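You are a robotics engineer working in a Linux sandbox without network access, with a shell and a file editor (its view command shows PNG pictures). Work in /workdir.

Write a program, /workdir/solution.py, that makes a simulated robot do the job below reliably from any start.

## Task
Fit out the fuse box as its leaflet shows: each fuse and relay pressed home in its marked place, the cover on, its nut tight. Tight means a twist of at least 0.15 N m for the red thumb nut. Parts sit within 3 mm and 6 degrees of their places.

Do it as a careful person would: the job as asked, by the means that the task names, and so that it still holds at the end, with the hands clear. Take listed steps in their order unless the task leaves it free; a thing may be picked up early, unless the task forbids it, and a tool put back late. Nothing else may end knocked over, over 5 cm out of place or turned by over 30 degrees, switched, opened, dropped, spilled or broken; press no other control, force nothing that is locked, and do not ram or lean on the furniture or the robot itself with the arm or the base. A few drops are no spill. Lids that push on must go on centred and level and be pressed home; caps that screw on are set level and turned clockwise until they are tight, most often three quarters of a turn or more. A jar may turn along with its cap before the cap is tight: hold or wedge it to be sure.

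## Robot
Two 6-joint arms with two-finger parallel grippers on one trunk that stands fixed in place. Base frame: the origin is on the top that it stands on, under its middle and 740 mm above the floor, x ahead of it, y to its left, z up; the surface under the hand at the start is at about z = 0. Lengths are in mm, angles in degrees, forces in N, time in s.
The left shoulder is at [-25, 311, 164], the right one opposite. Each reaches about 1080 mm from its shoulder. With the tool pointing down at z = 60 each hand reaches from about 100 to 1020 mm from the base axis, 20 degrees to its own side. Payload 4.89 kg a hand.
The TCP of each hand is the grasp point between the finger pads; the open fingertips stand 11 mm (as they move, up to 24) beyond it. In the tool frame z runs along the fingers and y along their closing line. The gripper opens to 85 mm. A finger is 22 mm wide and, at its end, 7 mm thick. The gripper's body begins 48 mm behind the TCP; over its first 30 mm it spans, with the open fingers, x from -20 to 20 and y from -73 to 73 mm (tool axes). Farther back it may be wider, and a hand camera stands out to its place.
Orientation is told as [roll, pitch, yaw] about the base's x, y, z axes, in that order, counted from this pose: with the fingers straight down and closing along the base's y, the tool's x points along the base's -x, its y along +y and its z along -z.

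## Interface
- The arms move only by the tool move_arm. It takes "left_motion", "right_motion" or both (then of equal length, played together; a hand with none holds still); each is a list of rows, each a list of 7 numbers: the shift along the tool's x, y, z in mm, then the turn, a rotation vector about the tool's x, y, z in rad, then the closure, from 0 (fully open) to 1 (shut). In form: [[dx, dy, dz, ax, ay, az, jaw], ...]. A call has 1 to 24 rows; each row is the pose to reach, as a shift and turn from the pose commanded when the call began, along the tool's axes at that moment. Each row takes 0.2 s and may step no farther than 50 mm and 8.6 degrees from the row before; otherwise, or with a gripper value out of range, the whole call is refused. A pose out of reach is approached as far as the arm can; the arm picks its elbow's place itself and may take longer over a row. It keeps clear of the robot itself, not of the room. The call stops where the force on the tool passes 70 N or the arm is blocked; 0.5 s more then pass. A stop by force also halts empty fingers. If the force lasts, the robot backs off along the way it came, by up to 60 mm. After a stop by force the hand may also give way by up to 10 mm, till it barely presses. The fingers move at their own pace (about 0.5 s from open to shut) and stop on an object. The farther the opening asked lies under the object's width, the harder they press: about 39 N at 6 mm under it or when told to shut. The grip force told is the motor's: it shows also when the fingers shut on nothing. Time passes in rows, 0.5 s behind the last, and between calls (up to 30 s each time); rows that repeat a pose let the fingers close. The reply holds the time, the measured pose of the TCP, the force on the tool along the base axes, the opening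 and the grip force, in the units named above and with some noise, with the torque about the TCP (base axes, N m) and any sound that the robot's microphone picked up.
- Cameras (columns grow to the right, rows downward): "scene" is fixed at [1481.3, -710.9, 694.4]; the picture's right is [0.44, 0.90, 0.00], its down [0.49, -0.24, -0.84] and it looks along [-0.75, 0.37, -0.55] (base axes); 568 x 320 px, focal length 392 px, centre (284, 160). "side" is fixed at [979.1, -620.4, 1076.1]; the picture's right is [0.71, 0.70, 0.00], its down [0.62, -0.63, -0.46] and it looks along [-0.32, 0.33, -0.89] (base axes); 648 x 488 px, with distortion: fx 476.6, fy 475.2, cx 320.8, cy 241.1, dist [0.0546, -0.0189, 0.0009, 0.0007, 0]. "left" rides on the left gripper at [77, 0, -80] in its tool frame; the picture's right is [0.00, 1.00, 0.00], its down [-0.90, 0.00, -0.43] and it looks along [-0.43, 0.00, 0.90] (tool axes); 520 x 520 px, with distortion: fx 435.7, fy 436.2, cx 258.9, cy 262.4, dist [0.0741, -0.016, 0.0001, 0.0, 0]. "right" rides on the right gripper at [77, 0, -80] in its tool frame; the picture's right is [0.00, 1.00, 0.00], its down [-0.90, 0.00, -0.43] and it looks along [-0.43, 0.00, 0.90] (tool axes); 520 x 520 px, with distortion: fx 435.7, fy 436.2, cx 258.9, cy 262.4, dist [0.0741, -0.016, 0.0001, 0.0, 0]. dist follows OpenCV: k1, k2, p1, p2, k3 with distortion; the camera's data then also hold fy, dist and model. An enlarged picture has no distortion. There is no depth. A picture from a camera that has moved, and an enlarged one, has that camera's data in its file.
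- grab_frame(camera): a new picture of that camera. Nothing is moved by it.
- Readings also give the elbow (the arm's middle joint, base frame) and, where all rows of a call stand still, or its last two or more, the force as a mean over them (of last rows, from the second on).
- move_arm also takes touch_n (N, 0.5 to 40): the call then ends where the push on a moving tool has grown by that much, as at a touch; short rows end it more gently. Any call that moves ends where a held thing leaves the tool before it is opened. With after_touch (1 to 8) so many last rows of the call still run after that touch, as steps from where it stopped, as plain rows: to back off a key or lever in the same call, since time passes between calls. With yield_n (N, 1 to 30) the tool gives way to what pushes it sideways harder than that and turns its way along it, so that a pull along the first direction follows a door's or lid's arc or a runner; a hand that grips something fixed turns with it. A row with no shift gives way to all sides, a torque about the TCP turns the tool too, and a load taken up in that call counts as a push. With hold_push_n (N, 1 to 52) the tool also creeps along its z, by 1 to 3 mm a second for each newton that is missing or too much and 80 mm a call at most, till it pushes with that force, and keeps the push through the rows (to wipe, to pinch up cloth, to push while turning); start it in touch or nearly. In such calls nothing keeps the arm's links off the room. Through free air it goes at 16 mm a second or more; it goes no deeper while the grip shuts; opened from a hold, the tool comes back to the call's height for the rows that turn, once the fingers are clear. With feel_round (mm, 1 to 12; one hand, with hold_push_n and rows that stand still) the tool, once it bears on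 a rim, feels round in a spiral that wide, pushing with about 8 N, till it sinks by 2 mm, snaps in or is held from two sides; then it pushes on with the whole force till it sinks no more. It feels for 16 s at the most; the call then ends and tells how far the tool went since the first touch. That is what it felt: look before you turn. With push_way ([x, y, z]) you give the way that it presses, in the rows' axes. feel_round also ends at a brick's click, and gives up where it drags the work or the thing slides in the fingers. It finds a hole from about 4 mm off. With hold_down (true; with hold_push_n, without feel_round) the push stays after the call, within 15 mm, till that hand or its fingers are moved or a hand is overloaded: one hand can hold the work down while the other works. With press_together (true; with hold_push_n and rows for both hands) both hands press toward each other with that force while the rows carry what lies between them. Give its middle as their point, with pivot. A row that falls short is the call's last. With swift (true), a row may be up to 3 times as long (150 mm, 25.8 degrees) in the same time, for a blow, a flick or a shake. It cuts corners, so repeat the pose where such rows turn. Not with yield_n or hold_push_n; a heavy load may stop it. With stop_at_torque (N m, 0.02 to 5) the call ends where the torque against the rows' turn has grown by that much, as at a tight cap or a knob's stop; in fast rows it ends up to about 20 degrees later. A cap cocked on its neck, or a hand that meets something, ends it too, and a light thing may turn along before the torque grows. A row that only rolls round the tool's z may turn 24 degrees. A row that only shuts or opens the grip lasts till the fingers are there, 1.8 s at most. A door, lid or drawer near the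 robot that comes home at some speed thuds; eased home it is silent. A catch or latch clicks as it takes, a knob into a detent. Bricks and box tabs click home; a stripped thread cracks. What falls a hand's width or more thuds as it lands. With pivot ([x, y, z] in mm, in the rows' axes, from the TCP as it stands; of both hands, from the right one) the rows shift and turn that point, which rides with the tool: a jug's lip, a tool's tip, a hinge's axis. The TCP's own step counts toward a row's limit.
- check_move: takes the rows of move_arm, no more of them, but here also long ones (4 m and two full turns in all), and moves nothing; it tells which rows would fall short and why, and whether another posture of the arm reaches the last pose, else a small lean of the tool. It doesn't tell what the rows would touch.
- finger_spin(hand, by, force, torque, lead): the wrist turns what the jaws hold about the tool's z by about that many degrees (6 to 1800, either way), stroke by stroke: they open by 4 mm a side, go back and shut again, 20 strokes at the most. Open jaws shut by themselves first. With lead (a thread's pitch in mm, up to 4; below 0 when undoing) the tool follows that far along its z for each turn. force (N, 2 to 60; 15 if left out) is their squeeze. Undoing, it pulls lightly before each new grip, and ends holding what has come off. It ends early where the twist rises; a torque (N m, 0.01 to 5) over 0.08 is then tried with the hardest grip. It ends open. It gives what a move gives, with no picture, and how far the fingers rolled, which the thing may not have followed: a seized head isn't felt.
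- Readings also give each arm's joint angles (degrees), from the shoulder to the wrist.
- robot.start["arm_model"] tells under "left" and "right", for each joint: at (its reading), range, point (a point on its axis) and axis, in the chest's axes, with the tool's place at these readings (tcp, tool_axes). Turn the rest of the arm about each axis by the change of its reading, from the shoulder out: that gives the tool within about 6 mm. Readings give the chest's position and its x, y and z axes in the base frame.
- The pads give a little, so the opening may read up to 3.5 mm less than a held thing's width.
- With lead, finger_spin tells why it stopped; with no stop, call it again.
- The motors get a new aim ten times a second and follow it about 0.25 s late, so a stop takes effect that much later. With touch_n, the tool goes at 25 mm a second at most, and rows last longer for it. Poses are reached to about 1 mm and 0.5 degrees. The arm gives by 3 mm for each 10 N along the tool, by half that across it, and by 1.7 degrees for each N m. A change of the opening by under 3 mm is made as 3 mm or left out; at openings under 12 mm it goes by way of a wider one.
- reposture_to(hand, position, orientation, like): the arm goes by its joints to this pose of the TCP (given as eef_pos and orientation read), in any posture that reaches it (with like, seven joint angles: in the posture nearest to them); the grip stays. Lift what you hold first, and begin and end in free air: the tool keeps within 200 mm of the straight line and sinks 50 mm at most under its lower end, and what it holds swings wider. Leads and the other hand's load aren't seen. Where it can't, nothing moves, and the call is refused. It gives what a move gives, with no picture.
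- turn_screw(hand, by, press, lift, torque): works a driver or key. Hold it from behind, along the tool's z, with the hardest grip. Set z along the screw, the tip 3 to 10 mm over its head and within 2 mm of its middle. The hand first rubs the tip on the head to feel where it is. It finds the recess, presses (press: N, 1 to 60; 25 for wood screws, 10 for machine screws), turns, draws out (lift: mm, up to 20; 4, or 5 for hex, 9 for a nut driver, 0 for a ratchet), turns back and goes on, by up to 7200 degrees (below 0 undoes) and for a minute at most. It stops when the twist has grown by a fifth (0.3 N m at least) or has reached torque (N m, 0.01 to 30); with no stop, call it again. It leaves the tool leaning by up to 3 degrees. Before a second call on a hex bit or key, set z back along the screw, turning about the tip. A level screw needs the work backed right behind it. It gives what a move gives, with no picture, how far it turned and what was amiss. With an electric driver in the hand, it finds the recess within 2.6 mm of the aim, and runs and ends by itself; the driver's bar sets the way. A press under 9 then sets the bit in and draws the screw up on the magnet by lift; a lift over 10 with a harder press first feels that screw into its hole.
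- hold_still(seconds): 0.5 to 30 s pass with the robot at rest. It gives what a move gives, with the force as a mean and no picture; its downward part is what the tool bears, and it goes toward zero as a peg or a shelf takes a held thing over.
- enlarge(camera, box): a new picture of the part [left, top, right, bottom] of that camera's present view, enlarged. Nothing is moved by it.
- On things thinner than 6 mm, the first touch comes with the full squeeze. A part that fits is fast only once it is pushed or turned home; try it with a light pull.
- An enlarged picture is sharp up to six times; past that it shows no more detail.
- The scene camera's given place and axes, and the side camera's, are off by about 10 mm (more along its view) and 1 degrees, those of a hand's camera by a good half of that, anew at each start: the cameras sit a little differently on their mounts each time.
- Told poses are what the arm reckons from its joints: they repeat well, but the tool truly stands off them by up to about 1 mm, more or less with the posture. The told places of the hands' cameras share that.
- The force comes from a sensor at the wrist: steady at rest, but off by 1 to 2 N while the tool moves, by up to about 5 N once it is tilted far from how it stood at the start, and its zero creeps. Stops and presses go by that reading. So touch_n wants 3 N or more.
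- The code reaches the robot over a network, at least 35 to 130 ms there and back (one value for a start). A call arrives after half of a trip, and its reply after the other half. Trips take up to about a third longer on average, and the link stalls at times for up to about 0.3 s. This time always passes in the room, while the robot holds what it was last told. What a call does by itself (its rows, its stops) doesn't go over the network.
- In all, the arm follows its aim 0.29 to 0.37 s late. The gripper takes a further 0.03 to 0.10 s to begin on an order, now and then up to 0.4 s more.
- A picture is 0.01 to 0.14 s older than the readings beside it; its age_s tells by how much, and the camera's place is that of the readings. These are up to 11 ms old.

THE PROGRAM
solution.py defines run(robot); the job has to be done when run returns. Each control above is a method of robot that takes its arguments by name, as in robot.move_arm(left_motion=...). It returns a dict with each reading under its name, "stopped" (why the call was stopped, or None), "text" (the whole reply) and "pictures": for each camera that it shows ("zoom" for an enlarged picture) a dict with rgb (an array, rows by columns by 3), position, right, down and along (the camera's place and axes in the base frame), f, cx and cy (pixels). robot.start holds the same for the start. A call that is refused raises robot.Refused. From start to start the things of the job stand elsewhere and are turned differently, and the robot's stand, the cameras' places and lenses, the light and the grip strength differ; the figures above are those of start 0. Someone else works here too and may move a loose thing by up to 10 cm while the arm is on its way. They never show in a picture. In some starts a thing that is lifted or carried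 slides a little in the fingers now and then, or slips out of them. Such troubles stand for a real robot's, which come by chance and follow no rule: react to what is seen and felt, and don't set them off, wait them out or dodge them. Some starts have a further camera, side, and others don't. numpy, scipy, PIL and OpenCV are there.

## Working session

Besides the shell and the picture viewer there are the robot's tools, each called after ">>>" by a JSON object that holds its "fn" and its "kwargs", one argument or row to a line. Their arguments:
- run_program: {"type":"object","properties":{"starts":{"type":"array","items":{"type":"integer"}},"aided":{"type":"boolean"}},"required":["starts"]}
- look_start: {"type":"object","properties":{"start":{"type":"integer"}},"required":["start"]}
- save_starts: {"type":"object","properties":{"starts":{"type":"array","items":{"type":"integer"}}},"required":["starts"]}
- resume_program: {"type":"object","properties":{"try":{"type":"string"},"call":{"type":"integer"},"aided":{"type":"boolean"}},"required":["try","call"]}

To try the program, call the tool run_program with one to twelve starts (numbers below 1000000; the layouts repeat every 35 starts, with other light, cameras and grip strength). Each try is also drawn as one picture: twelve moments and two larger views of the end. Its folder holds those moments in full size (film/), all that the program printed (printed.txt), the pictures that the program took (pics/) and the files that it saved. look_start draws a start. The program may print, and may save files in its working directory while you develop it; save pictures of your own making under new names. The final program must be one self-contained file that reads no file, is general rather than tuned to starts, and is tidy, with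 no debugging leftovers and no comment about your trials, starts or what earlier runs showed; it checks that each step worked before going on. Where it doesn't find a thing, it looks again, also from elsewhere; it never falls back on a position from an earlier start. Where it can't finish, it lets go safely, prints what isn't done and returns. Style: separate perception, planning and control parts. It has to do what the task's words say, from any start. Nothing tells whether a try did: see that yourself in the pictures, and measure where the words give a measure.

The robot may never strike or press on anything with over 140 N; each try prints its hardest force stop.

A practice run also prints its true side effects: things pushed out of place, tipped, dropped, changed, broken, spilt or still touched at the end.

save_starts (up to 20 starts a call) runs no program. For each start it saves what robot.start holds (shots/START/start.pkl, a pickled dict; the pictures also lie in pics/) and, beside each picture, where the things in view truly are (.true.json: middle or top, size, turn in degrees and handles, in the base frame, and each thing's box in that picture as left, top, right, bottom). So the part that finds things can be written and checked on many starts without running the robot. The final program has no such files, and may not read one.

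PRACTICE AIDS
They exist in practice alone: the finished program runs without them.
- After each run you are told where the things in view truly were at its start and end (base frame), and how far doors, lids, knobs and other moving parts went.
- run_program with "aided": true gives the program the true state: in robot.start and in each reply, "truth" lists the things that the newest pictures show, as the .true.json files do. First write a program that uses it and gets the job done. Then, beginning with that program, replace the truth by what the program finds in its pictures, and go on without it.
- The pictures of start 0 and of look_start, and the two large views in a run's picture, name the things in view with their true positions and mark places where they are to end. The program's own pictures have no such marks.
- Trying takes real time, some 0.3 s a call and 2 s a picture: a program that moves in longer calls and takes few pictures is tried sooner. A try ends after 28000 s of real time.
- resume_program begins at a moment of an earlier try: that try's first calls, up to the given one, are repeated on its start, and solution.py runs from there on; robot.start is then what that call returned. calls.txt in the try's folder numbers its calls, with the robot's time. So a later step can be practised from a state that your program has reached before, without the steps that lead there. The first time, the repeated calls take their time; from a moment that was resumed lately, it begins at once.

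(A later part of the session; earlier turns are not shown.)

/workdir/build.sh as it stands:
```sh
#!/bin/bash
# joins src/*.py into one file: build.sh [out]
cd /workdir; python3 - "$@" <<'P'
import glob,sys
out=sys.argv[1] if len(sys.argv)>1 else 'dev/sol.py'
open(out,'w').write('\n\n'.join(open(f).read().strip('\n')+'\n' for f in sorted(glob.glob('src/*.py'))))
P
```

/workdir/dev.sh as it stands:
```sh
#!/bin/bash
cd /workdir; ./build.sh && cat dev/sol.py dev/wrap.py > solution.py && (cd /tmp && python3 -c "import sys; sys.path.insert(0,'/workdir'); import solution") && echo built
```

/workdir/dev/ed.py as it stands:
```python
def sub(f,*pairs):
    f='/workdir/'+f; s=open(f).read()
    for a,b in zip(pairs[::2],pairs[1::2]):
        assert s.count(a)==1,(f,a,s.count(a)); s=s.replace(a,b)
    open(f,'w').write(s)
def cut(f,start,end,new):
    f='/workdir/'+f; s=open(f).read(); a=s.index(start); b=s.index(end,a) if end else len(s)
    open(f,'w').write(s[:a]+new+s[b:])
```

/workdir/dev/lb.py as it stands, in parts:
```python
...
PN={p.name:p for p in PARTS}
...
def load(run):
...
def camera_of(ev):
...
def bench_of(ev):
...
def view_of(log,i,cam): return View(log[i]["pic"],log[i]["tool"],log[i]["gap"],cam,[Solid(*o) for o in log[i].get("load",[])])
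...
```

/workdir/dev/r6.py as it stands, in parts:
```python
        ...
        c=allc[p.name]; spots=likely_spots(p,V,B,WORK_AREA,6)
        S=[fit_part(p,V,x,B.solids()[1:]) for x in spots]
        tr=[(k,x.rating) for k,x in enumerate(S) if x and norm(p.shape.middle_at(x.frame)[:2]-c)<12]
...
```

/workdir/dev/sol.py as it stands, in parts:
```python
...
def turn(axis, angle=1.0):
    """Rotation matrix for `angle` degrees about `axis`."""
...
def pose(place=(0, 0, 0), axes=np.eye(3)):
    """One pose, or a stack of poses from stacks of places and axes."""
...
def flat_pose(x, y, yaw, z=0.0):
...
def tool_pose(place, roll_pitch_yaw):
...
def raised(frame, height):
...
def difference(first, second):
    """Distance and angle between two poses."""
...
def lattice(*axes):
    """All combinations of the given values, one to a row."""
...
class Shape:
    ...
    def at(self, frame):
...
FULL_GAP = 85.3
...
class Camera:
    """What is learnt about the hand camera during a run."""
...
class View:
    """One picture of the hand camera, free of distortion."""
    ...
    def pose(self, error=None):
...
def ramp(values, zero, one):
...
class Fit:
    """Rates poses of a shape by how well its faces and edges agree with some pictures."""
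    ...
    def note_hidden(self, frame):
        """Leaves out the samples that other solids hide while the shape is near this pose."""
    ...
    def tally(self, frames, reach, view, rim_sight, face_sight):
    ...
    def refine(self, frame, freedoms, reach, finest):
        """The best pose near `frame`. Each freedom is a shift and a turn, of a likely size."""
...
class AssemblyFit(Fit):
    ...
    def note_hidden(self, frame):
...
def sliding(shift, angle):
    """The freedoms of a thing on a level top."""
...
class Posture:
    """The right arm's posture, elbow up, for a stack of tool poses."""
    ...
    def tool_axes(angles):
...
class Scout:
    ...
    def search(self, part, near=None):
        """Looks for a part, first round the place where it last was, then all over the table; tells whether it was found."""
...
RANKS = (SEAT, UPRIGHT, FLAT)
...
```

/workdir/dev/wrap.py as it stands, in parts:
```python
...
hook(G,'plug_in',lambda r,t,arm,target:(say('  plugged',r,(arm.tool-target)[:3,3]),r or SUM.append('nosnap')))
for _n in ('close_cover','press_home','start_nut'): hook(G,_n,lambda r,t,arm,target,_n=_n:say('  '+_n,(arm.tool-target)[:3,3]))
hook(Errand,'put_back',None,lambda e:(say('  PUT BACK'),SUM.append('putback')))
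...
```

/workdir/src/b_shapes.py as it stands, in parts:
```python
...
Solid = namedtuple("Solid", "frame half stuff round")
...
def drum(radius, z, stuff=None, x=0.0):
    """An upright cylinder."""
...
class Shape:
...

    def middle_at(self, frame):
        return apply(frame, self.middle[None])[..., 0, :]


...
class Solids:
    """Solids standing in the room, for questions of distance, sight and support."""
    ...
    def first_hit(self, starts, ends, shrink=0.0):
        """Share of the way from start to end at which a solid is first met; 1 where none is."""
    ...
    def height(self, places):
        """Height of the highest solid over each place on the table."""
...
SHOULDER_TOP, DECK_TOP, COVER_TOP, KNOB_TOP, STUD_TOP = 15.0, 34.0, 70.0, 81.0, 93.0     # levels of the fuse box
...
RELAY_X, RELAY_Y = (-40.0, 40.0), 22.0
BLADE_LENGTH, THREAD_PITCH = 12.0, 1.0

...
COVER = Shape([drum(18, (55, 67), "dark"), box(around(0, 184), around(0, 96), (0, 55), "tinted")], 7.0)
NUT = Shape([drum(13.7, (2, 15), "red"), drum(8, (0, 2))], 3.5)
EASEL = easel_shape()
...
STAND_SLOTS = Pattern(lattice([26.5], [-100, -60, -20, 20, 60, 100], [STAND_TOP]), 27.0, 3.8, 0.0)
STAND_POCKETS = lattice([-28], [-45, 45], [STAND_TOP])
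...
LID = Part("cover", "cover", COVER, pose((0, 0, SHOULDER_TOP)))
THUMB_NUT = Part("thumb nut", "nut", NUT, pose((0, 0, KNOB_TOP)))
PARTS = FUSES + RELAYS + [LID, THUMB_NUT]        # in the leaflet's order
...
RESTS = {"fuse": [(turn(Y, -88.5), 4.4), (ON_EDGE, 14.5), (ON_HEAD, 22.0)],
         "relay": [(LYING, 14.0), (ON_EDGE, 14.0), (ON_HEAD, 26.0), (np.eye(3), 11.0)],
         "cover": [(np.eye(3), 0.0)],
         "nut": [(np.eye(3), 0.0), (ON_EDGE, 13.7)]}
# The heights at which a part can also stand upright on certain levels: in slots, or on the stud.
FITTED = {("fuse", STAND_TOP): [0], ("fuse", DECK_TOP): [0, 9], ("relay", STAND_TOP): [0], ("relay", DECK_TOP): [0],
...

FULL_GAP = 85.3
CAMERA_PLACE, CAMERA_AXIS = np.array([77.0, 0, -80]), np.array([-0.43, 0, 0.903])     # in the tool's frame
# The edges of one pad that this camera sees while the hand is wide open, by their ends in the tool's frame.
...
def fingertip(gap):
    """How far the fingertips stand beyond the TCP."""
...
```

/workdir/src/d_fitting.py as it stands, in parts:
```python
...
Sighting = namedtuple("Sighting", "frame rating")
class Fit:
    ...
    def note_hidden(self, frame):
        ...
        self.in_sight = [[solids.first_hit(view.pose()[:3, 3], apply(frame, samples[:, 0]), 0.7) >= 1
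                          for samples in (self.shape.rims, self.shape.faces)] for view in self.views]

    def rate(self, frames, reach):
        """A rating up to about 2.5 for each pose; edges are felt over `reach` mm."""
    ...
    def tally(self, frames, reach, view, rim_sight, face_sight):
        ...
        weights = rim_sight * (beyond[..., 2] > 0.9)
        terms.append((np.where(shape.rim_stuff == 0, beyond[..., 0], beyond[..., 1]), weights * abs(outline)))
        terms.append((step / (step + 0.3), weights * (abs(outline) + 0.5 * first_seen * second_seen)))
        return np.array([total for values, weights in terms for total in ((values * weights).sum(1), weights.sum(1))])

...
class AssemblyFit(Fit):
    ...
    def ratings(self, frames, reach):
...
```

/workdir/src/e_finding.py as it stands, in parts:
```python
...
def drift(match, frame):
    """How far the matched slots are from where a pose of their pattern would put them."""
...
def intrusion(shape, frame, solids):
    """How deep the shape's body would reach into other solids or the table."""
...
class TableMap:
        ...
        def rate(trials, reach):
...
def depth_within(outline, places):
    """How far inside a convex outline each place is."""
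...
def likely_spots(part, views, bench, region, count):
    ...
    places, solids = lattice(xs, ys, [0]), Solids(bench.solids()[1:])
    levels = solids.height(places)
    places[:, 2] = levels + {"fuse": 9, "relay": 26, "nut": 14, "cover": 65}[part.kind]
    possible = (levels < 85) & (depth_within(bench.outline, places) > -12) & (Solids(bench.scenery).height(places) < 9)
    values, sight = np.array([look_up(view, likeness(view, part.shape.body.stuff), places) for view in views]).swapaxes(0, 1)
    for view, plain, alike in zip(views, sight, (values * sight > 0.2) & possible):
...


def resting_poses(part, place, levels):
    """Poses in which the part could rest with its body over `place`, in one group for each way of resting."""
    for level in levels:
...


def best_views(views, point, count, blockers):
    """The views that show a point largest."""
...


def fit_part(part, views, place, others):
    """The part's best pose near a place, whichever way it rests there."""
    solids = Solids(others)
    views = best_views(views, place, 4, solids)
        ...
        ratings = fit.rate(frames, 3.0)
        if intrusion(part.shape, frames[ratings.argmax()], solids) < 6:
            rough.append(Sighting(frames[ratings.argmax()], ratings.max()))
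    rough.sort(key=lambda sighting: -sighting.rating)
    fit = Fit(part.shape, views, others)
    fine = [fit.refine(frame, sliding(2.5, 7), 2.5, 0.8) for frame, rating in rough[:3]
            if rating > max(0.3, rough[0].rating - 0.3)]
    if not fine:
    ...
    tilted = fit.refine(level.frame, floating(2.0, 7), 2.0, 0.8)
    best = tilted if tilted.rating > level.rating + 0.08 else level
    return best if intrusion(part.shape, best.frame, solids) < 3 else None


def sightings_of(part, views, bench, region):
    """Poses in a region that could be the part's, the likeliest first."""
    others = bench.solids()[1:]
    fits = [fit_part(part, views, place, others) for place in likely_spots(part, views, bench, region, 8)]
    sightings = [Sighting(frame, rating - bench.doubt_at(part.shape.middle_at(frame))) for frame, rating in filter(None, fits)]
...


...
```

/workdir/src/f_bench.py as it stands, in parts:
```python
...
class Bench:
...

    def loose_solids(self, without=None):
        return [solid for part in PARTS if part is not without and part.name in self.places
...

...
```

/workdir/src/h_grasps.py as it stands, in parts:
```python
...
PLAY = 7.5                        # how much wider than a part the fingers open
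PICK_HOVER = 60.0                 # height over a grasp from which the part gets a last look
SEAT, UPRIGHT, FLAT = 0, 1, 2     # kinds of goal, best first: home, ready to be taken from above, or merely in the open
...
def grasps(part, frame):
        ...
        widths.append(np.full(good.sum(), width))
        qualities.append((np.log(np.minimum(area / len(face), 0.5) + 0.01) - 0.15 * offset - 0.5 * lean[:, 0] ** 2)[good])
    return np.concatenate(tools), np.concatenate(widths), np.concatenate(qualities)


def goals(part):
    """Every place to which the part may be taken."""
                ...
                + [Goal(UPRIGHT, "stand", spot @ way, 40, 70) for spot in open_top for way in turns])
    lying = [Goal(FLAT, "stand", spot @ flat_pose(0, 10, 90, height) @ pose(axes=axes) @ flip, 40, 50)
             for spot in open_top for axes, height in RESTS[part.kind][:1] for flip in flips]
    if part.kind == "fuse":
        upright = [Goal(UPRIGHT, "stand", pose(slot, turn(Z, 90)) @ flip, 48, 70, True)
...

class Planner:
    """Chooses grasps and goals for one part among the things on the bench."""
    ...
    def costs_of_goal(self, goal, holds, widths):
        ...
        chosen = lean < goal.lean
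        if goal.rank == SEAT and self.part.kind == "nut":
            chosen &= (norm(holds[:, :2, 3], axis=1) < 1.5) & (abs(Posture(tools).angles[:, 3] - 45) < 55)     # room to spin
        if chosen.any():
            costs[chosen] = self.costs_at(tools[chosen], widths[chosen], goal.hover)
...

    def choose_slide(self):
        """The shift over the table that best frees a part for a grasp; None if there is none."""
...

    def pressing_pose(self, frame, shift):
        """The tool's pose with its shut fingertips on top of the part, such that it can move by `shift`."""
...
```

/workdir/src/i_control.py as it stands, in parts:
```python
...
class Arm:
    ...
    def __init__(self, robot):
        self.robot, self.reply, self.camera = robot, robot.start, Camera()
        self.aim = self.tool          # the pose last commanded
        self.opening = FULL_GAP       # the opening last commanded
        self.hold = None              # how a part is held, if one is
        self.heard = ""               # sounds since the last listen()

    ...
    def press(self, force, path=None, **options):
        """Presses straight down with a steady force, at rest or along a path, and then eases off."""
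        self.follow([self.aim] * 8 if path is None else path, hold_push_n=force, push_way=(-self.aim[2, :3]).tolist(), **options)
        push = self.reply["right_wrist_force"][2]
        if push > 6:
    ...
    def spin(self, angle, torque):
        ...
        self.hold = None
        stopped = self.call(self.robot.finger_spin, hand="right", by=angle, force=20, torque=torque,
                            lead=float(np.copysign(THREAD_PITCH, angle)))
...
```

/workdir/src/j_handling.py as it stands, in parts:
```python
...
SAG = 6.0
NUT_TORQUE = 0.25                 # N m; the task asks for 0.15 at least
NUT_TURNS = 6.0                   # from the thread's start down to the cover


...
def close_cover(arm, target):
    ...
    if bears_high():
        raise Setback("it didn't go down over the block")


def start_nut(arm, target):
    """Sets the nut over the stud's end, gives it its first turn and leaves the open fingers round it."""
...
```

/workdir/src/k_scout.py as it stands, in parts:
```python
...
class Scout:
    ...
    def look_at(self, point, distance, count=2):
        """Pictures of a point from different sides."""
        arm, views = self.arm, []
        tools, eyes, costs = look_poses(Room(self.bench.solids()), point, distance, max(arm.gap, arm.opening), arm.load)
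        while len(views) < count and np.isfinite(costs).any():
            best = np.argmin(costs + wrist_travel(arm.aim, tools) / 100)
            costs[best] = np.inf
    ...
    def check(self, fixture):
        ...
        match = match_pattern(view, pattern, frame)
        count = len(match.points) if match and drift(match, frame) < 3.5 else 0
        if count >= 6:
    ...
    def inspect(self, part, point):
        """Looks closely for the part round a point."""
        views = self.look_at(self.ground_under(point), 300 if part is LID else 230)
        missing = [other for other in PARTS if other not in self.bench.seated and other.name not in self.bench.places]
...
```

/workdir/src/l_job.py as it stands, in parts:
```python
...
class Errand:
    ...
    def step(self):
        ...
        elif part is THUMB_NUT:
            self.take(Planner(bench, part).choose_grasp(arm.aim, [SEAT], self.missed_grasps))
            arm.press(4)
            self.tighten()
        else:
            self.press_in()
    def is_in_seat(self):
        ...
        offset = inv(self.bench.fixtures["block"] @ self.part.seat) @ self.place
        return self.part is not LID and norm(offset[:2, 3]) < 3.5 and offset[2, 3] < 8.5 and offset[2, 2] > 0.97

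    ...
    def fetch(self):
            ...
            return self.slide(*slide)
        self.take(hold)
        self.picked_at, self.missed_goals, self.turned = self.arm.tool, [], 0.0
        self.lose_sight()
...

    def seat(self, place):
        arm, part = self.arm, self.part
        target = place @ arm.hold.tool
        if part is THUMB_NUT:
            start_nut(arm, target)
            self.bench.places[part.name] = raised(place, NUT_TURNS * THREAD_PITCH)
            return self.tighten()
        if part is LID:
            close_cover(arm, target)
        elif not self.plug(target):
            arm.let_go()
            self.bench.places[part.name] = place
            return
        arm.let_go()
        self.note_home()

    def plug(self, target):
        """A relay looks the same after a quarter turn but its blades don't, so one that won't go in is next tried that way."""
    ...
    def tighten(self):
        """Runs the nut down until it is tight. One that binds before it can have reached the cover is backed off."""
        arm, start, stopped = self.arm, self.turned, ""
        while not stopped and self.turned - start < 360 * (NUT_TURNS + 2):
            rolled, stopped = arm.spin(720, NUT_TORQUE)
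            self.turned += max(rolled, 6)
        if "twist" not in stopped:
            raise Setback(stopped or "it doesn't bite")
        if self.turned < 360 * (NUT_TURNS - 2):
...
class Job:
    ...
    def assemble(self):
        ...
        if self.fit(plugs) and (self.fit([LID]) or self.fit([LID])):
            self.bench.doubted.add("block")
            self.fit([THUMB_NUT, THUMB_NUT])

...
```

View /workdir/v/t.png

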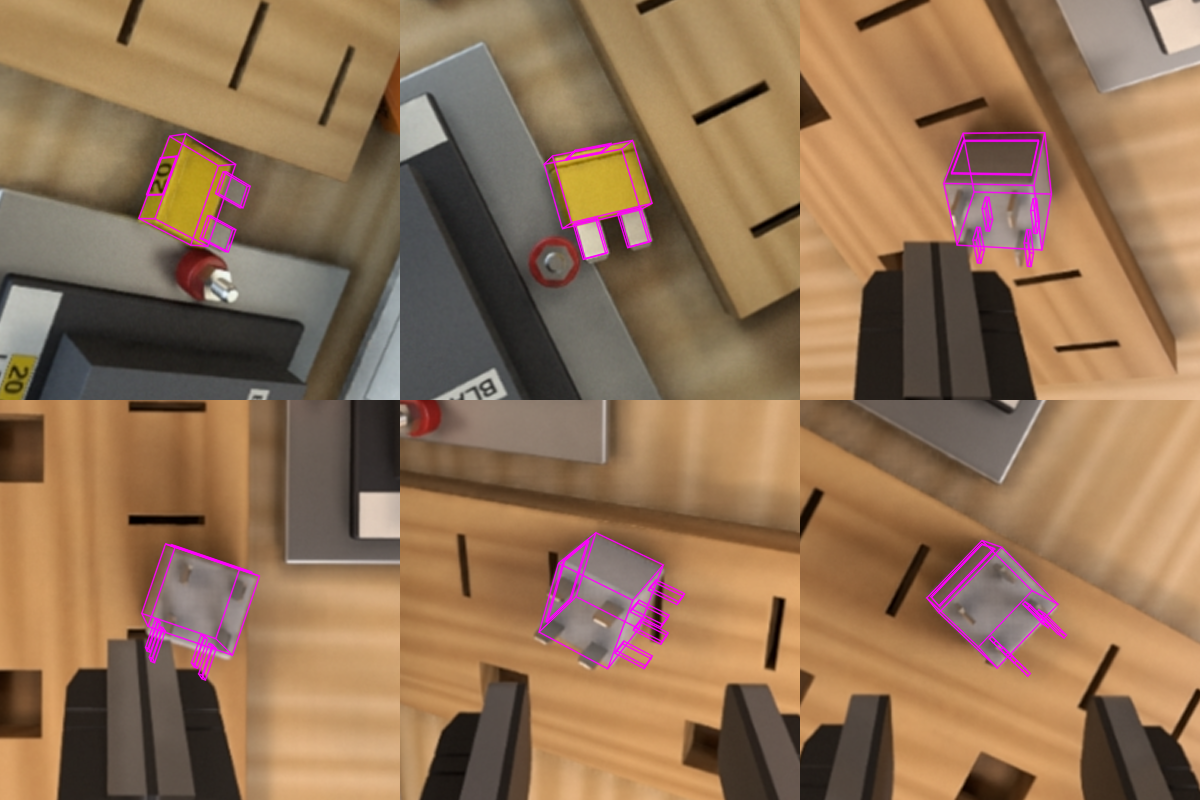

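```bash
cd /workdir && cat > dev/drops.py <<'P'
import glob,re,sys
for f in sorted(glob.glob('/workdir/runs/%s*/trace.txt'%sys.argv[1])):
    L=open(f).read().split('\n'); carries=sum(l.startswith(' goal') for l in L); n=0
    for i,l in enumerate(L):
        if 'SETBACK it slipped' in l:
            n+=1
            part=[x for x in L[:i] if x.startswith('==')][-1][3:]
            g=[x for x in L[:i] if x.startswith(' grasp')][-1]
            j=max(k for k in range(i) if L[k].startswith(' grasp'))
            slid=[re.sub(r'\s+',' ',x)[:62] for x in L[j:i] if 'SLID' in x]
            stop=re.search(r'\[[^\]]*\] \[[^\]]*\]',L[i-1].split('}')[-1])
            nxt=[x for x in L[i:] if x.startswith('  found '+part)]
            print(f.split('/')[-2][:12],part[:9],re.search(r'lean \d+',g).group(0),'stop',stop and stop.group(0),'->',nxt and re.sub(r'\s+',' ',nxt[0][8+len(part):]).replace('err','e')[:90],'|',slid[:-1])
    print('   ',f.split('/')[-2],'carries',carries,'drops',n,'slides',sum('SLID' in l for l in L)-n)
P
python3 dev/drops.py 02
```

```text
    020_start0 carries 17 drops 0 slides 2
020_start1 yellow fu lean 23 stop [673.7, -357.3, 86.6] [-0.5, 65.9, -90.3] ->  1.43 [ 845.3 -333.9 4.7] e [ 0.6 -1.8 0.5] yaw 0.2 tilt 88.5/88 | []
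020_start1 white fus lean 0 stop [845.4, -273.5, 113.0] [0.5, -0.1, 62.7] ->  1.45 [ 773.7 -311. 9.7] e [-2.1 -0.1 0.4] yaw 118.3 tilt 96.4/96 | []
020_start1 black rel lean 30 stop [641.0, -307.2, 95.1] [-5.3, 57.8, -4.3] ->  1.30 [ 730.2 -383.9 18.4] e [ 0.9 -0.7 0.3] yaw -179.6 tilt 110.4/111 | []
020_start1 black rel lean 0 stop [729.7, -250.5, 130.1] [-0.3, 0.0, -89.7] ->  0.64 [ 667.4 -289.6 39.1] e [-5.1 -2.7 2.4] yaw 27.6 tilt 92.8/0 | []
    020_start1 carries 25 drops 4 slides 2
    020_start2 carries 0 drops 0 slides 0
    021_start2 carries 17 drops 0 slides 1
    021_start3 carries 17 drops 0 slides 2
    021_start4 carries 19 drops 0 slides 0
022_start10 yellow fu lean 23 stop [650.5, -338.6, 94.6] [46.4, 9.3, -0.8] ->  1.49 [ 640.2 -262.4 22.7] e [1.3 1.2 0.5] yaw 0.3 tilt 88.5/88 | []
022_start10 white fus lean 23 stop [661.0, -346.3, 91.6] [45.1, 35.6, -24.4] ->  1.60 [ 603.2 -246.2 22.7] e [2.2 0.3 0.5] yaw 175.9 tilt 88.5/87 | []
022_start10 grey rela lean 0 stop [657.5, -300.3, 150.7] [-0.2, -0.5, -89.5] ->  1.22 [ 681.6 -320.1 32. ] e [-2.2 -4.3 -5. ] yaw 88.5 tilt 90.0/180 | []
022_start10 thumb nut lean 0 stop [844.4, -318.4, 115.3] [-0.4, -0.3, -33.6] ->  1.64 [ 845. -348.2 12.6] e [-1. 0.8 3.6] yaw 18.3 tilt 2.5/0 | []
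    022_start10 carries 37 drops 4 slides 3
    022_start5 carries 21 drops 0 slides 2
    022_start6 carries 17 drops 0 slides 0
    022_start7 carries 18 drops 0 slides 0
022_start8 green fus lean 23 stop [674.1, -406.5, 56.4] [0.0, 66.1, -89.9] ->  1.12 [ 682.8 -380.5 29. ] e [0.8 0.5 0. ] yaw 1.2 tilt 0.0/0 | []
022_start8 green fus lean 0 stop [682.3, -380.4, 88.4] [0.0, 0.0, -177.2] ->  1.21 [ 682.5 -380.6 29. ] e [0.5 0.4 0. ] yaw -1.0 tilt 0.0/0 | []
022_start8 grey rela lean 38 stop [628.3, -362.1, 88.8] [0.0, 37.6, -89.0] ->  1.49 [ 641.7 -315.9 32. ] e [0.1 0.1 0. ] yaw -17.1 tilt 90.0/90 | []
    022_start8 carries 20 drops 3 slides 1
    022_start9 carries 20 drops 0 slides 3
```

```bash
cd /workdir && cat > /tmp/e4.py <<'P'
exec(open('/workdir/dev/ed.py').read())
sub('src/e_finding.py',
'''    best = tilted if tilted.rating > level.rating + 0.08 else level
''','''    propped = difference(level.frame, tilted.frame)[1] > 4 and intrusion(part.shape, tilted.frame, solids) > -3
    best = tilted if propped and tilted.rating > level.rating + 0.08 else level
''',
'''    levels = solids.height(places)
    places[:, 2] = levels + {"fuse": 9, "relay": 26, "nut": 14, "cover": 65}[part.kind]
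    possible = (levels < 85) & (depth_within(bench.outline, places) > -12) & (Solids(bench.scenery).height(places) < 9)
''','''    possible = (depth_within(bench.outline, places) > -12) & (Solids(bench.scenery).height(places) < 9)
    places[:, 2] = np.minimum(solids.height(places), KNOB_TOP) + {"fuse": 9, "relay": 26, "nut": 14, "cover": 65}[part.kind]
''')
sub('src/h_grasps.py',
'''        qualities.append((np.log(np.minimum(area / len(face), 0.5) + 0.01) - 0.15 * offset - 0.5 * lean[:, 0] ** 2)[good])
''','''        depth_wanted = 0.15 * rise[:, 0] if body.round else 0        # the knob and the nut are low
        qualities.append((np.log(np.minimum(area / len(face), 0.5) + 0.01) - 0.15 * offset - depth_wanted - lean[:, 0] ** 2 / 2)[good])
''',
'''    def pressing_pose(self''','''    def spinning_pose(self):
        """The tool's pose for running the nut down: upright over it, the fingertips just clear of the cover's knob."""
        place = (*self.bench.places[self.part.name][:2, 3], KNOB_TOP + 4 + fingertip(NUT_WIDTH))
        swing = Posture(tool_pose(place, (0, 0, 0))[None]).angles[:, :1]
        return pose(place, Posture.tool_axes(np.c_[swing, 0, 0, 45])[0])

    def pressing_pose(self''',
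'''        if goal.rank == SEAT and self.part.kind == "nut":
            chosen &= (norm(holds[:, :2, 3], axis=1) < 1.5) & (abs(Posture(tools).angles[:, 3] - 45) < 55)     # room to spin
''','''        if goal.rank == SEAT and self.part.kind == "nut":
            chosen &= norm(holds[:, :2, 3], axis=1) < 1.5
''')
sub('src/b_shapes.py','BLADE_LENGTH, THREAD_PITCH = 12.0, 1.0','BLADE_LENGTH, NUT_WIDTH, THREAD_PITCH = 12.0, 27.4, 1.0','drum(13.7, (2, 15), "red")','drum(NUT_WIDTH / 2, (2, 15), "red")')
sub('src/i_control.py',
'''        """Presses straight down with a steady force, at rest or along a path, and then eases off."""
        self.follow([self.aim] * 8 if path is None else path, hold_push_n=force, push_way=(-self.aim[2, :3]).tolist(), **options)
''','''        """Presses straight down with a steady force, at rest or along a path, and then eases off; gives what was felt."""
        rows = [self.aim] * 8 if path is None else path
        felt = self.follow(rows, hold_push_n=force, push_way=(-self.aim[2, :3]).tolist(), **options)
''','''            self.aim = self.tool

    def grip''','''            self.aim = self.tool
        return felt

    def grip''',
'''        self.hold = None
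        stopped = self.call(self.robot.finger_spin''','''        stopped = self.call(self.robot.finger_spin''')
cut('src/j_handling.py','def start_nut(',None,'''def set_nut(arm, target):
    """Sets the nut over the stud's end, where it rests on the thread."""
    touch_down(arm, target, NUT_TURNS * THREAD_PITCH + SAG + 9)
    if "sank" not in arm.press(6, feel_round=3):
        raise Setback("it didn't go over the stud")
''')
sub('src/l_job.py',
'''            self.take(Planner(bench, part).choose_grasp(arm.aim, [SEAT], self.missed_grasps))
            arm.press(4)
            self.tighten()
''','''            self.tighten()
''','norm(offset[:2, 3]) < 3.5 and','norm(offset[:2, 3]) < 5.5 and',
'''        self.take(hold)
        self.picked_at''','''        self.take(hold)
        self.picked_at''')
cut('src/l_job.py','    def seat(self, place):','    def plug(self','''    def seat(self, place):
        """Puts the part in its place. A nut, or a plug that didn't snap, is driven home in the next step."""
        arm, part = self.arm, self.part
        target = place @ arm.hold.tool
        if part is THUMB_NUT:
            set_nut(arm, target)
            home, place = False, pose((arm.tool - target)[:3, 3] * (1, 1, 0)) @ place
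        elif part is LID:
            home = close_cover(arm, target)
        else:
            home = self.plug(target)
        arm.let_go()
        self.bench.places[part.name] = place
        if home:
            self.note_home()

''')
sub('src/j_handling.py','''        raise Setback("it didn't go down over the block")
''','''        raise Setback("it didn't go down over the block")
    return True
''')
sub('src/l_job.py','''        arm, start, stopped = self.arm, self.turned, ""
''','''        arm, start, stopped = self.arm, self.turned, ""
        tool = Planner(self.bench, self.part).spinning_pose()
        arm.opening = NUT_WIDTH + PLAY + 3
        self.hover(raised(tool, PICK_HOVER / 2))
        approach(arm, tool, 0)
''','''            self.bench.doubted.add("block")
            self.fit([THUMB_NUT, THUMB_NUT])''','''            self.bench.doubted.add("block")
            self.fit([THUMB_NUT])''')
sub('src/k_scout.py','drift(match, frame) < 3.5','drift(match, frame) < 5')
sub('dev/wrap.py',"'press_home','start_nut')","'press_home','set_nut')")
P
python3 /tmp/e4.py && ./dev.sh
cat > dev/r8.py <<'P'
exec(open('/workdir/dev/lb.py').read())
import glob
# relay rest-pose discrimination on all close finds + surveys: best rating for each way of resting
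cases=[]
for d in sorted(glob.glob('/workdir/runs/02*')):
    if not os.path.exists(d+'/log.pkl'): continue
    log,E=load(d.split('/')[-1])
    for i,e in enumerate(E):
        if e['kind']!='find': continue
        for n in ('black relay','grey relay'):
            t=e['truth'].get(n)
            if n in e['result'] and t and norm(PN[n].shape.middle_at(e['result'][n][0])[:2]-t['centre'][:2])<15:
                cam=camera_of(e); B=bench_of(e); B.places.pop(n,None)
                V=[view_of(log,e['pic']-k,cam) for k in range(e['nviews'])]
                c=PN[n].shape.middle_at(e['result'][n][0])+(0,0,12)
                V=best_views(V,c,4,Solids(B.solids()[1:]))
                cases.append((d.split('/')[-1],i,n,V,c,B.solids()[1:],t))
print(len(cases))
for c in cases:
    for v in c[3]: v.camera=(v.camera.error,v.camera.white); v.hand=[tuple(s) for s in v.hand]
pickle.dump([(a,b,n,[v.__dict__ for v in V],c,[tuple(s) for s in S],t) for a,b,n,V,c,S,t in cases],open('/tmp/relays.pkl','wb'))
P
python3 dev/r8.py
cat > dev/r9.py <<'P'
exec(open('/workdir/dev/lb.py').read())
def cases():
    for a,b,n,VV,c,S,t in pickle.load(open('/tmp/relays.pkl','rb')):
        V=[]
        for d in VV:
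            v=View.__new__(View); v.__dict__.update(d); cam=Camera(); cam.error,cam.white=d['camera']; v.camera=cam; v.hand=[Solid(*s) for s in d['hand']]; V.append(v)
        yield a,b,PN[n],V,c,[Solid(*s) for s in S],t
def terms(fit,F):
    fit.note_hidden(F); s=sum(fit.tally(F[None],0.8,v,*g) for v,g in zip(fit.views,fit.in_sight))[:,0]; return s
if __name__=='__main__' and len(sys.argv)>1:
  for a,b,p,V,c,S,t in cases():
    if sys.argv[1]=='close' and b==0: continue
    solids=Solids(S); levels={l for l in np.round(solids.height(c+lattice([-9,0,9],[-9,0,9],[0]))) if l<85}
    fit=Fit(p.shape,V[:3],S); out={}
    for frames in resting_poses(p,c,levels):
        r=fit.rate(frames,3.0); F=frames[r.argmax()]
        if intrusion(p.shape,F,solids)>6: continue
        f2=Fit(p.shape,V,S); s=f2.refine(F,sliding(2.5,7),2.5,.8)
        k='H' if F[2,2]<-.9 else 'U' if F[2,2]>.9 else 'L' if abs(F[2,0])>.9 else 'E'
        if k not in out or s.rating>out[k][1]: x=terms(f2,s.frame); out[k]=(r.max(),s.rating,x[0::2]/np.maximum(x[1::2],1e-3),x[3])
    print(a,b,p.name[:3],'tilt',t['tilt'],' | '.join('%s %.2f>%.2f %s n%.0f'%(k,o[0],o[1],' '.join('%02d'%min(99,100*q) for q in o[2]),o[3]) for k,o in out.items()),flush=True)
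P
python3 dev/r9.py close
```

```text
built
41
020_start0 70 bla tilt 90 L 1.03>1.16 75 81 31 14 52 n29 | E 1.01>1.00 74 89 31 21 45 n8 | H 0.84>0.68 71 87 31 38 34 n8 | U 0.57>0.59 53 62 34 16 32 n1
020_start0 73 bla tilt 90 L 1.09>1.36 80 93 26 12 56 n19 | E 1.07>1.00 79 96 28 27 43 n6 | H 0.89>0.73 78 85 31 35 34 n8 | U 0.57>0.58 52 00 30 14 33 n1
020_start1 75 bla tilt 0 L 0.60>0.56 51 00 46 05 45 n16 | E 0.60>0.57 50 02 47 05 42 n6 | H 0.67>0.57 54 87 47 36 39 n8 | U 0.65>1.01 51 00 41 03 60 n0
020_start1 84 bla tilt 111 L 0.98>0.88 76 45 36 25 48 n24 | E 0.97>0.80 77 59 36 33 43 n7 | H 0.83>0.62 72 91 35 48 35 n7 | U 0.62>0.70 65 00 36 10 37 n1
020_start1 92 bla tilt 0 L 0.63>0.59 51 56 38 18 37 n12 | E 0.66>0.59 50 49 38 18 37 n3 | H 0.68>0.58 46 89 42 31 40 n7 | U 0.67>0.91 40 00 35 00 59 n0
020_start1 95 bla tilt 0 L 0.57>0.52 56 44 40 21 33 n16 | E 0.55>0.51 52 18 40 12 35 n5 | H 0.61>0.52 57 73 40 40 35 n8 | U 0.57>0.88 48 00 46 02 57 n0
022_start10 91 gre tilt 180 L 1.10>1.18 81 00 33 03 56 n1 | E 1.10>1.20 79 13 36 02 56 n0 | H 0.94>0.95 76 96 33 39 49 n5 | U 0.69>1.08 64 00 39 04 57 n0
022_start10 101 gre tilt 180 L 0.93>0.91 96 21 31 17 43 n25 | E 0.93>0.98 96 23 31 14 43 n5 | H 1.00>1.12 90 94 32 38 52 n8 | U 0.84>1.27 83 00 35 08 59 n0
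022_start10 111 gre tilt 180 L 0.94>0.91 94 15 30 12 43 n26 | E 0.96>0.99 92 19 30 12 45 n6 | H 0.99>1.11 89 96 31 39 51 n8 | U 0.80>1.26 82 00 35 09 59 n0
022_start10 121 gre tilt 180 L 0.88>0.81 86 41 31 27 40 n26 | E 0.89>0.92 86 39 32 24 45 n6 | H 0.84>0.87 88 91 29 51 43 n8 | U 0.73>1.17 78 00 33 17 59 n0
022_start10 124 gre tilt 180 L 0.93>0.91 89 25 34 13 44 n15 | E 0.95>0.91 90 03 34 13 44 n4 | H 0.96>1.09 90 94 32 41 51 n7 | U 0.79>1.26 83 00 35 07 58 n0
022_start10 127 gre tilt 180 L 0.92>0.92 94 28 31 20 44 n23 | E 0.92>0.94 92 22 31 12 42 n8 | H 0.97>1.11 91 94 32 39 51 n8 | U 0.81>1.25 83 00 35 07 58 n0
022_start10 130 gre tilt 180 L 0.92>0.84 91 05 34 18 45 n17 | E 0.92>0.90 92 06 33 15 44 n5 | H 0.97>1.10 92 94 31 41 51 n8 | U 0.80>1.21 85 42 34 09 55 n0
022_start10 133 gre tilt 180 L 0.90>0.87 97 28 29 24 41 n23 | E 0.90>0.97 97 26 30 17 42 n5 | H 0.95>1.09 92 95 30 42 50 n8 | U 0.79>1.18 87 31 33 11 54 n0
022_start10 136 gre tilt 90 L 1.06>1.07 86 42 19 18 47 n31 | E 1.07>1.08 85 30 19 22 52 n8 | H 0.97>0.66 83 99 26 53 31 n8 | U 0.66>0.75 66 00 32 10 33 n0
022_start10 139 gre tilt 90 L 1.00>1.12 86 40 17 13 48 n30 | E 0.97>1.09 86 23 17 18 51 n8 | H 0.90>0.67 83 98 23 48 29 n8 | U 0.68>0.80 72 00 28 19 37 n0
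022_start5 85 gre tilt 90 L 1.13>1.43 86 89 15 09 56 n7 | E 1.13>1.26 86 97 16 19 51 n2 | H 0.88>0.68 82 98 25 44 30 n6 | U 0.56>0.73 65 65 33 21 38 n1
022_start8 83 gre tilt 90 L 1.18>1.49 91 92 23 17 59 n31 | E 1.10>1.11 90 85 25 32 48 n8 | H 0.94>0.88 90 87 25 40 39 n8 | U 0.85>1.29 84 00 32 09 59 n0
022_start9 74 gre tilt 90 L 1.08>1.44 89 98 22 16 56 n23 | E 1.00>1.11 90 99 22 32 45 n8 | H 0.79>0.70 89 87 23 44 29 n8 | U 0.51>0.62 68 55 30 20 29 n0
022_start9 77 gre tilt 90 L 1.08>1.43 90 98 22 16 55 n23 | E 1.00>1.11 90 99 22 33 45 n8 | H 0.79>0.71 90 86 23 43 29 n8 | U 0.52>0.61 68 54 29 21 28 n0
022_start9 80 gre tilt 90 L 1.12>1.36 93 96 18 19 51 n13 | E 1.08>1.18 93 95 19 27 47 n4 | H 0.84>0.72 89 93 20 44 28 n7 | U 0.63>0.65 86 86 28 34 30 n0
```

```bash
cd /workdir && cat > /tmp/e5.py <<'P'
exec(open('/workdir/dev/ed.py').read())
cut('src/b_shapes.py','# The heights at which a part can also stand','\nFULL_GAP','''# The poses in which it can stand in the stand's slots, and how far short of home it can stand on the block.
RACKS = {"fuse": pose(STAND_SLOTS.points, turn(Z, 90)), "relay": pose(STAND_POCKETS), "cover": [], "nut": []}
PROUD = {"fuse": [0, 9], "relay": [0, 9], "cover": [0], "nut": [NUT_TURNS * THREAD_PITCH]}
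''')
sub('src/b_shapes.py','''BLADE_LENGTH, NUT_WIDTH, THREAD_PITCH = 12.0, 27.4, 1.0
''','''BLADE_LENGTH, NUT_WIDTH, THREAD_PITCH = 12.0, 27.4, 1.0
NUT_TURNS = 6.0                   # from the thread's start down to the cover
''')
sub('src/j_handling.py','''NUT_TURNS = 6.0                   # from the thread's start down to the cover
''','')
sub('src/f_bench.py','''    def loose_solids(self''','''    def sockets(self, part):
        """The poses in which a part can stand in a fixture's slots, or on the stud."""
        return ([self.fixtures["stand"] @ place for place in RACKS[part.kind]]
                + [raised(self.fixtures["block"] @ other.seat, height) for other in PARTS
                   if other.kind == part.kind and other not in self.seated for height in PROUD[part.kind]])

    def loose_solids(self''')
cut('src/e_finding.py','def resting_poses(','def best_views(','''def resting_poses(part, place, levels, sockets):
    """Poses in which the part could rest with its body over `place`, in one group for each way of resting."""
    for level, (axes, height) in itertools.product(levels, RESTS[part.kind]):
        rest = pose((*-(axes @ part.shape.middle)[:2], level + height), axes)
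        upright = abs(axes[2, 2]) > 0.9
        yaws = [0] if upright and part.kind == "nut" else np.arange(0, 180 if upright else 360, 15)
        trials = lattice(place[0] + np.array([-6, -2, 2, 6]), place[1] + np.array([-6, -2, 2, 6]), [0], yaws)
        yield pose(trials[:, :3], turn(trials[:, 3:] * Z)) @ rest
    for socket in sockets:
        if norm(socket[:2, 3] - place[:2]) < 18:
            yield pose(lattice([-2, 0, 2], [-2, 0, 2], [0])) @ socket


''')
sub('src/e_finding.py','''def fit_part(part, views, place, others):
    """The part's best pose near a place, whichever way it rests there."""
''','''def fit_part(part, views, place, bench):
    """The part's best pose near a place, whichever way it rests there."""
    others = bench.solids()[1:]
''','resting_poses(part, place, levels):\n        ratings','resting_poses(part, place, levels, bench.sockets(part)):\n        ratings',
'''    others = bench.solids()[1:]
    fits = [fit_part(part, views, place, others)''','''    fits = [fit_part(part, views, place, bench)''',
'''        if intrusion(part.shape, frames[ratings.argmax()], solids) < 6:
            rough.append(Sighting(frames[ratings.argmax()], ratings.max()))
''','''        frame = frames[ratings.argmax()]
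        if intrusion(part.shape, frame, solids) < 6:
            rough.append(Sighting(frame, Fit(part.shape, views[:3], others).note_hidden(frame).rate(frame[None], 3.0)[0]))
''','rough[:3]\n','rough[:4]\n')
sub('src/d_fitting.py','''for samples in (self.shape.rims, self.shape.faces)] for view in self.views]
''','''for samples in (self.shape.rims, self.shape.faces)] for view in self.views]
        return self
''',
'''        terms.append((np.where(shape.rim_stuff == 0, beyond[..., 0], beyond[..., 1]), weights * abs(outline)))
''','''        terms.append((np.where(shape.rim_stuff == 0, beyond[..., 0], beyond[..., 1]), weights * abs(outline) * shape.stand_free(eyes)))
''')
sub('src/b_shapes.py','''    def middle_at(self, frame):''','''    def stand_free(self, eyes):
        """For each eye (in the shape's frame) and each rim sample: that it isn't seen against the shape's own body."""
        free, lesser = np.ones((len(eyes), len(self.rims)), bool), self.rim_stuff > 0
        starts = np.repeat(eyes, lesser.sum(), axis=0)
        ends = 2 * np.tile(self.rims[lesser, 0], (len(eyes), 1)) - starts
        free[:, lesser] = Solids([self.body]).first_hit(starts, ends).reshape(len(eyes), -1) >= 1
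        return free

    def middle_at(self, frame):''')
sub('dev/r9.py','resting_poses(p,c,levels)','resting_poses(p,c,levels,[flat_pose(620,-270,0,18)]*(t["centre"][2]<28))')
sub('dev/r6.py','fit_part(p,V,x,B.solids()[1:])','fit_part(p,V,x,B)')
P
python3 /tmp/e5.py; time python3 dev/r9.py close
```

```text
020_start0 70 bla tilt 90 L 1.05>1.18 75 81 32 12 52 n29 | E 1.04>1.05 74 88 32 15 45 n8 | H 0.96>0.84 69 86 32 15 35 n8 | U 0.66>0.59 53 62 34 16 32 n1
020_start0 73 bla tilt 90 L 1.10>1.36 80 93 26 12 56 n19 | E 1.08>1.01 79 96 28 25 43 n6 | H 1.02>0.92 77 85 30 08 34 n8 | U 0.70>0.60 62 00 34 15 33 n1
020_start1 75 bla tilt 0 L 0.66>0.55 50 00 46 05 45 n16 | E 0.68>0.52 57 12 48 11 36 n5 | H 0.83>0.79 52 87 47 03 39 n8 | U 0.81>1.01 51 00 41 03 60 n0
020_start1 84 bla tilt 111 L 0.98>0.88 77 45 36 26 48 n24 | E 0.97>0.80 77 59 36 32 43 n7 | H 0.97>0.80 74 97 36 22 33 n7 | U 0.73>0.70 64 00 36 10 38 n1
020_start1 92 bla tilt 0 L 0.70>0.55 51 41 37 15 35 n12 | E 0.71>0.56 44 25 41 09 38 n3 | H 0.81>0.74 44 89 40 09 40 n7 | U 0.78>0.91 40 00 35 00 59 n0
020_start1 95 bla tilt 0 L 0.64>0.54 56 46 40 18 33 n16 | E 0.63>0.53 57 35 42 20 35 n6 | H 0.73>0.63 56 76 41 23 35 n8 | U 0.68>0.88 48 00 46 02 57 n0
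022_start10 91 gre tilt 180 L 1.17>1.19 82 00 33 02 56 n1 | E 1.17>1.22 82 13 34 01 56 n0 | H 1.09>1.19 76 97 33 04 49 n5 | U 0.87>0.71 55 04 38 05 40 n1
022_start10 101 gre tilt 180 L 0.98>0.94 96 21 31 12 42 n25 | E 1.00>1.00 96 23 31 12 43 n5 | H 1.15>1.34 90 94 32 06 52 n8 | U 0.90>0.73 70 99 34 20 35 n0
022_start10 111 gre tilt 180 L 0.99>0.89 96 21 30 11 40 n24 | E 1.00>0.94 96 23 31 10 40 n6 | H 1.14>1.32 89 96 31 08 51 n8 | U 0.90>0.78 70 99 33 19 36 n1
022_start10 121 gre tilt 180 L 0.94>0.88 86 41 31 16 40 n26 | E 0.94>0.94 86 36 32 20 45 n6 | H 1.01>1.10 87 83 30 23 47 n8 | U 0.87>0.81 69 99 32 23 40 n1
022_start10 124 gre tilt 180 L 0.99>0.91 89 25 34 14 44 n15 | E 1.01>0.92 90 03 34 12 44 n4 | H 1.15>1.32 90 94 32 06 51 n7 | U 0.91>0.83 76 98 31 27 40 n1
022_start10 127 gre tilt 180 L 0.96>0.95 94 29 31 15 44 n23 | E 0.98>1.01 95 34 31 14 44 n7 | H 1.14>1.34 91 94 32 06 51 n8 | U 0.90>0.76 72 99 32 28 38 n1
022_start10 130 gre tilt 180 L 0.97>0.84 91 05 34 18 45 n17 | E 0.99>0.91 92 06 33 13 44 n5 | H 1.14>1.33 91 94 31 07 51 n8 | U 0.91>0.74 74 99 31 29 36 n1
022_start10 133 gre tilt 180 L 0.95>0.83 93 17 32 18 44 n19 | E 0.97>0.98 97 27 30 14 42 n5 | H 1.11>1.31 92 95 31 09 50 n8 | U 0.90>0.74 74 99 31 29 35 n1
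022_start10 136 gre tilt 90 L 1.10>0.88 87 36 21 18 38 n26 | E 1.11>1.10 86 47 21 15 47 n8 | H 1.13>0.89 83 99 26 23 32 n8 | U 0.86>0.75 66 00 31 08 34 n0
022_start10 139 gre tilt 90 L 1.03>1.15 86 40 17 10 48 n30 | E 1.01>1.08 88 20 16 11 45 n3 | H 1.06>0.88 83 99 23 18 29 n8 | U 0.90>0.84 72 00 28 14 38 n0
022_start5 85 gre tilt 90 L 1.17>1.43 86 89 15 10 56 n7 | E 1.16>1.27 86 96 16 18 51 n2 | H 1.06>0.90 82 97 25 12 30 n6 | U 0.77>0.75 65 66 33 18 38 n1
022_start8 83 gre tilt 90 L 1.21>1.52 91 92 23 13 59 n31 | E 1.16>1.17 90 85 25 24 48 n8 | H 1.10>1.07 90 87 25 08 37 n8 | U 0.90>0.80 68 45 41 15 42 n1
022_start9 74 gre tilt 90 L 1.09>1.45 89 98 22 14 56 n23 | E 1.01>1.12 90 99 22 31 45 n8 | H 0.95>0.90 89 87 23 15 29 n8 | U 0.68>0.63 68 56 30 18 29 n0
022_start9 77 gre tilt 90 L 1.09>1.44 90 98 22 14 55 n23 | E 1.01>1.12 90 99 22 31 45 n8 | H 0.95>0.91 89 87 23 14 29 n8 | U 0.69>0.62 68 54 29 20 28 n0
022_start9 80 gre tilt 90 L 1.17>1.37 93 96 18 17 51 n13 | E 1.12>1.18 93 96 19 26 47 n4 | H 0.99>0.99 89 96 20 12 31 n7 | U 0.82>0.66 86 86 28 33 30 n0
real	0m13.944s
user	0m13.620s
sys	0m0.293s
```

```bash
cd /workdir && cat > /tmp/e6.py <<'P'
exec(open('/workdir/dev/ed.py').read())
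sub('src/h_grasps.py','''    lying = [Goal(FLAT, "stand", spot @ flat_pose(0, 10, 90, height) @ pose(axes=axes) @ flip, 40, 50)
             for spot in open_top for axes, height in RESTS[part.kind][:1] for flip in flips]
''','''    lying = [Goal(FLAT, "stand", spot @ way @ pose((10, 0, height), axes) @ flip, 40, 55)
             for spot in open_top for way in turns[::3] for axes, height in RESTS[part.kind][:1] for flip in flips]
''')
cut('src/h_grasps.py','    def choose_slide(self):','    def spinning_pose','''    def costs_after(self, shifts):
        """How hard the part would be to take up after each shift over the table."""
        frame = self.bench.places[self.part.name]
        tools, widths, qualities = grasps(self.part, frame)
        sample = np.argsort(-qualities)[:len(tools) * 2 // 3:max(len(tools) // 200, 1)]
        onward = [self.costs_of_goal(goal, inv(frame) @ tools[sample], widths[sample]) for goal in goals(self.part)]
        sample = sample[np.isfinite(onward).any(0)]
        trials = (pose(shifts)[:, None] @ tools[sample]).reshape(-1, 4, 4)
        costs = self.costs_at(trials, np.tile(widths[sample], len(shifts)), PICK_HOVER).reshape(len(shifts), len(sample))
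        return np.sort(np.c_[costs - qualities[sample], np.full((len(shifts), 4), np.inf)], axis=1)[:, 3]

    def choose_slide(self):
        """The first leg of the easiest way over the table to where the part can be taken up; None if there is none."""
        frame, shape = self.bench.places[self.part.name], self.part.shape
        if self.part.kind == "fuse" and frame[2, 2] > 0.7:
            return None
        step, count = 6.0, 22
        shifts = step * lattice(*[np.arange(-count, count + 1)] * 2, [0])
        here, lengths = len(shifts) // 2, norm(shifts, axis=1)
        frames = pose(shifts + 1.5 * Z) @ frame
        gaps, middles = self.room.gaps(shape.at(frames), 4.0)[0], shape.middle_at(frames)
        depths, levels = depth_within(self.bench.outline, middles), self.room.solids.height(middles)
        free = (gaps > min(gaps[here], 0) - 1.5) & (depths > min(depths[here], 12) - 1) & (abs(levels - levels[here]) < 6)
        toil = np.where(free, (1 + 3 * ramp(gaps, 3, -2)) / 60, np.inf)          # the cost of each mm
        stops = free & (lengths > 0) & ((lengths < 20) | np.all(shifts % np.where(lengths < 50, 12, 24)[:, None] == 0, axis=1))
        to_go = np.full(len(shifts), np.inf)
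        to_go[stops] = self.costs_after(shifts[stops])
        to_go = spread_costs(to_go.reshape(2 * count + 1, -1), step * toil.reshape(2 * count + 1, -1)).ravel()
        passed = here + np.int32(np.round(np.linspace(0, 1, 30)[:, None, None] * shifts / step) @ (2 * count + 1, 1, 0))
        costs = np.where(lengths > 0, to_go + 0.9 * toil[passed].mean(0) * (lengths + 1e-9), np.inf)
        for index in np.argsort(costs)[:min(np.isfinite(costs).sum(), 20)]:
            tool = self.pressing_pose(frame, shifts[index])
            if tool is not None:
                return tool, shifts[index]
        return None

''')
sub('src/h_grasps.py','''class Planner:''','''def spread_costs(costs, toil):
    """For each cell of a grid, the least cost of going to some cell, through cells of the given toil, and stopping there."""
    for _ in range(2 * len(costs)):
        padded = np.pad(costs, 1, constant_values=np.inf)
        costs = np.min([costs] + [padded[1 + a:, 1 + b:][:len(costs), :len(costs)] + np.hypot(a, b) * toil
                                  for a in (-1, 0, 1) for b in (-1, 0, 1) if a or b], axis=0)
    return costs


class Planner:''')
sub('src/k_scout.py','''        arm, views = self.arm, []
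        tools, eyes''','''        arm, views = self.arm, []
        if not arm.hold:
            arm.opening = FULL_GAP
        tools, eyes''','300 if part is LID else 230)','300 if part is LID else 230, 3)')
P
python3 /tmp/e6.py; cat > dev/r10.py <<'P'
exec(open('/workdir/dev/lb.py').read())
log,E=load('022_start6')
for i in [int(a) for a in sys.argv[1:]] or [i for i,e in enumerate(E) if e['kind']=='grasp' and e['part']=='yellow fuse'][::4]:
    e=E[i]; B=bench_of(e); p=PN[e['part']]; out=[]; t=time.time()
    for k in range(5):
        P=Planner(B,p); h=P.choose_grasp(e['state']['aim'],RANKS)
        if h: out.append('grasp'); break
        s=P.choose_slide(); out.append(s and s[1][:2])
        if s is None: break
        B.places[p.name]=pose(s[1])@B.places[p.name]
    F=bench_of(e).places[p.name]; print(i,p.shape.middle_at(F).round(),F[:3,2].round(1),out,'%.1fs'%(time.time()-t))
P
python3 dev/r10.py
```

```text
2 [ 721. -251.   11.] [-0.2 -1.  -0.1] [array([ 12., -60.]), array([6., 0.]), 'grasp'] 2.8s
10 [ 723. -250.   10.] [-0.2 -1.   0. ] [array([  6., -66.]), array([6., 0.]), 'grasp'] 3.3s
18 [ 722. -250.   10.] [-0.2 -1.   0. ] [array([  6., -66.]), array([6., 0.]), 'grasp'] 3.2s
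26 [ 723. -250.   10.] [-0.2 -1.   0. ] [array([  6., -66.]), array([6., 0.]), 'grasp'] 3.5s
34 [ 722. -250.   10.] [-0.2 -1.   0. ] [array([  6., -66.]), array([6., 0.]), 'grasp'] 3.3s
117 [ 722. -250.   10.] [-0.2 -1.  -0. ] [array([  6., -78.]), array([12.,  0.]), 'grasp'] 3.5s
131 [ 719. -244.   10.] [-0.1 -1.  -0. ] [array([  6., -54.]), array([  6., -24.]), array([12., -6.]), 'grasp'] 3.2s
146 [ 724. -234.   19.] [0.3 1.  0. ] [array([-6., -6.]), array([  0., -24.]), 'grasp'] 1.3s
157 [ 717. -222.    5.] [-0.1 -1.   0. ] [array([ 0., 36.]), 'grasp'] 1.3s
165 [ 717. -221.    5.] [-0.1 -1.   0. ] [array([ 0., 36.]), 'grasp'] 1.3s
```

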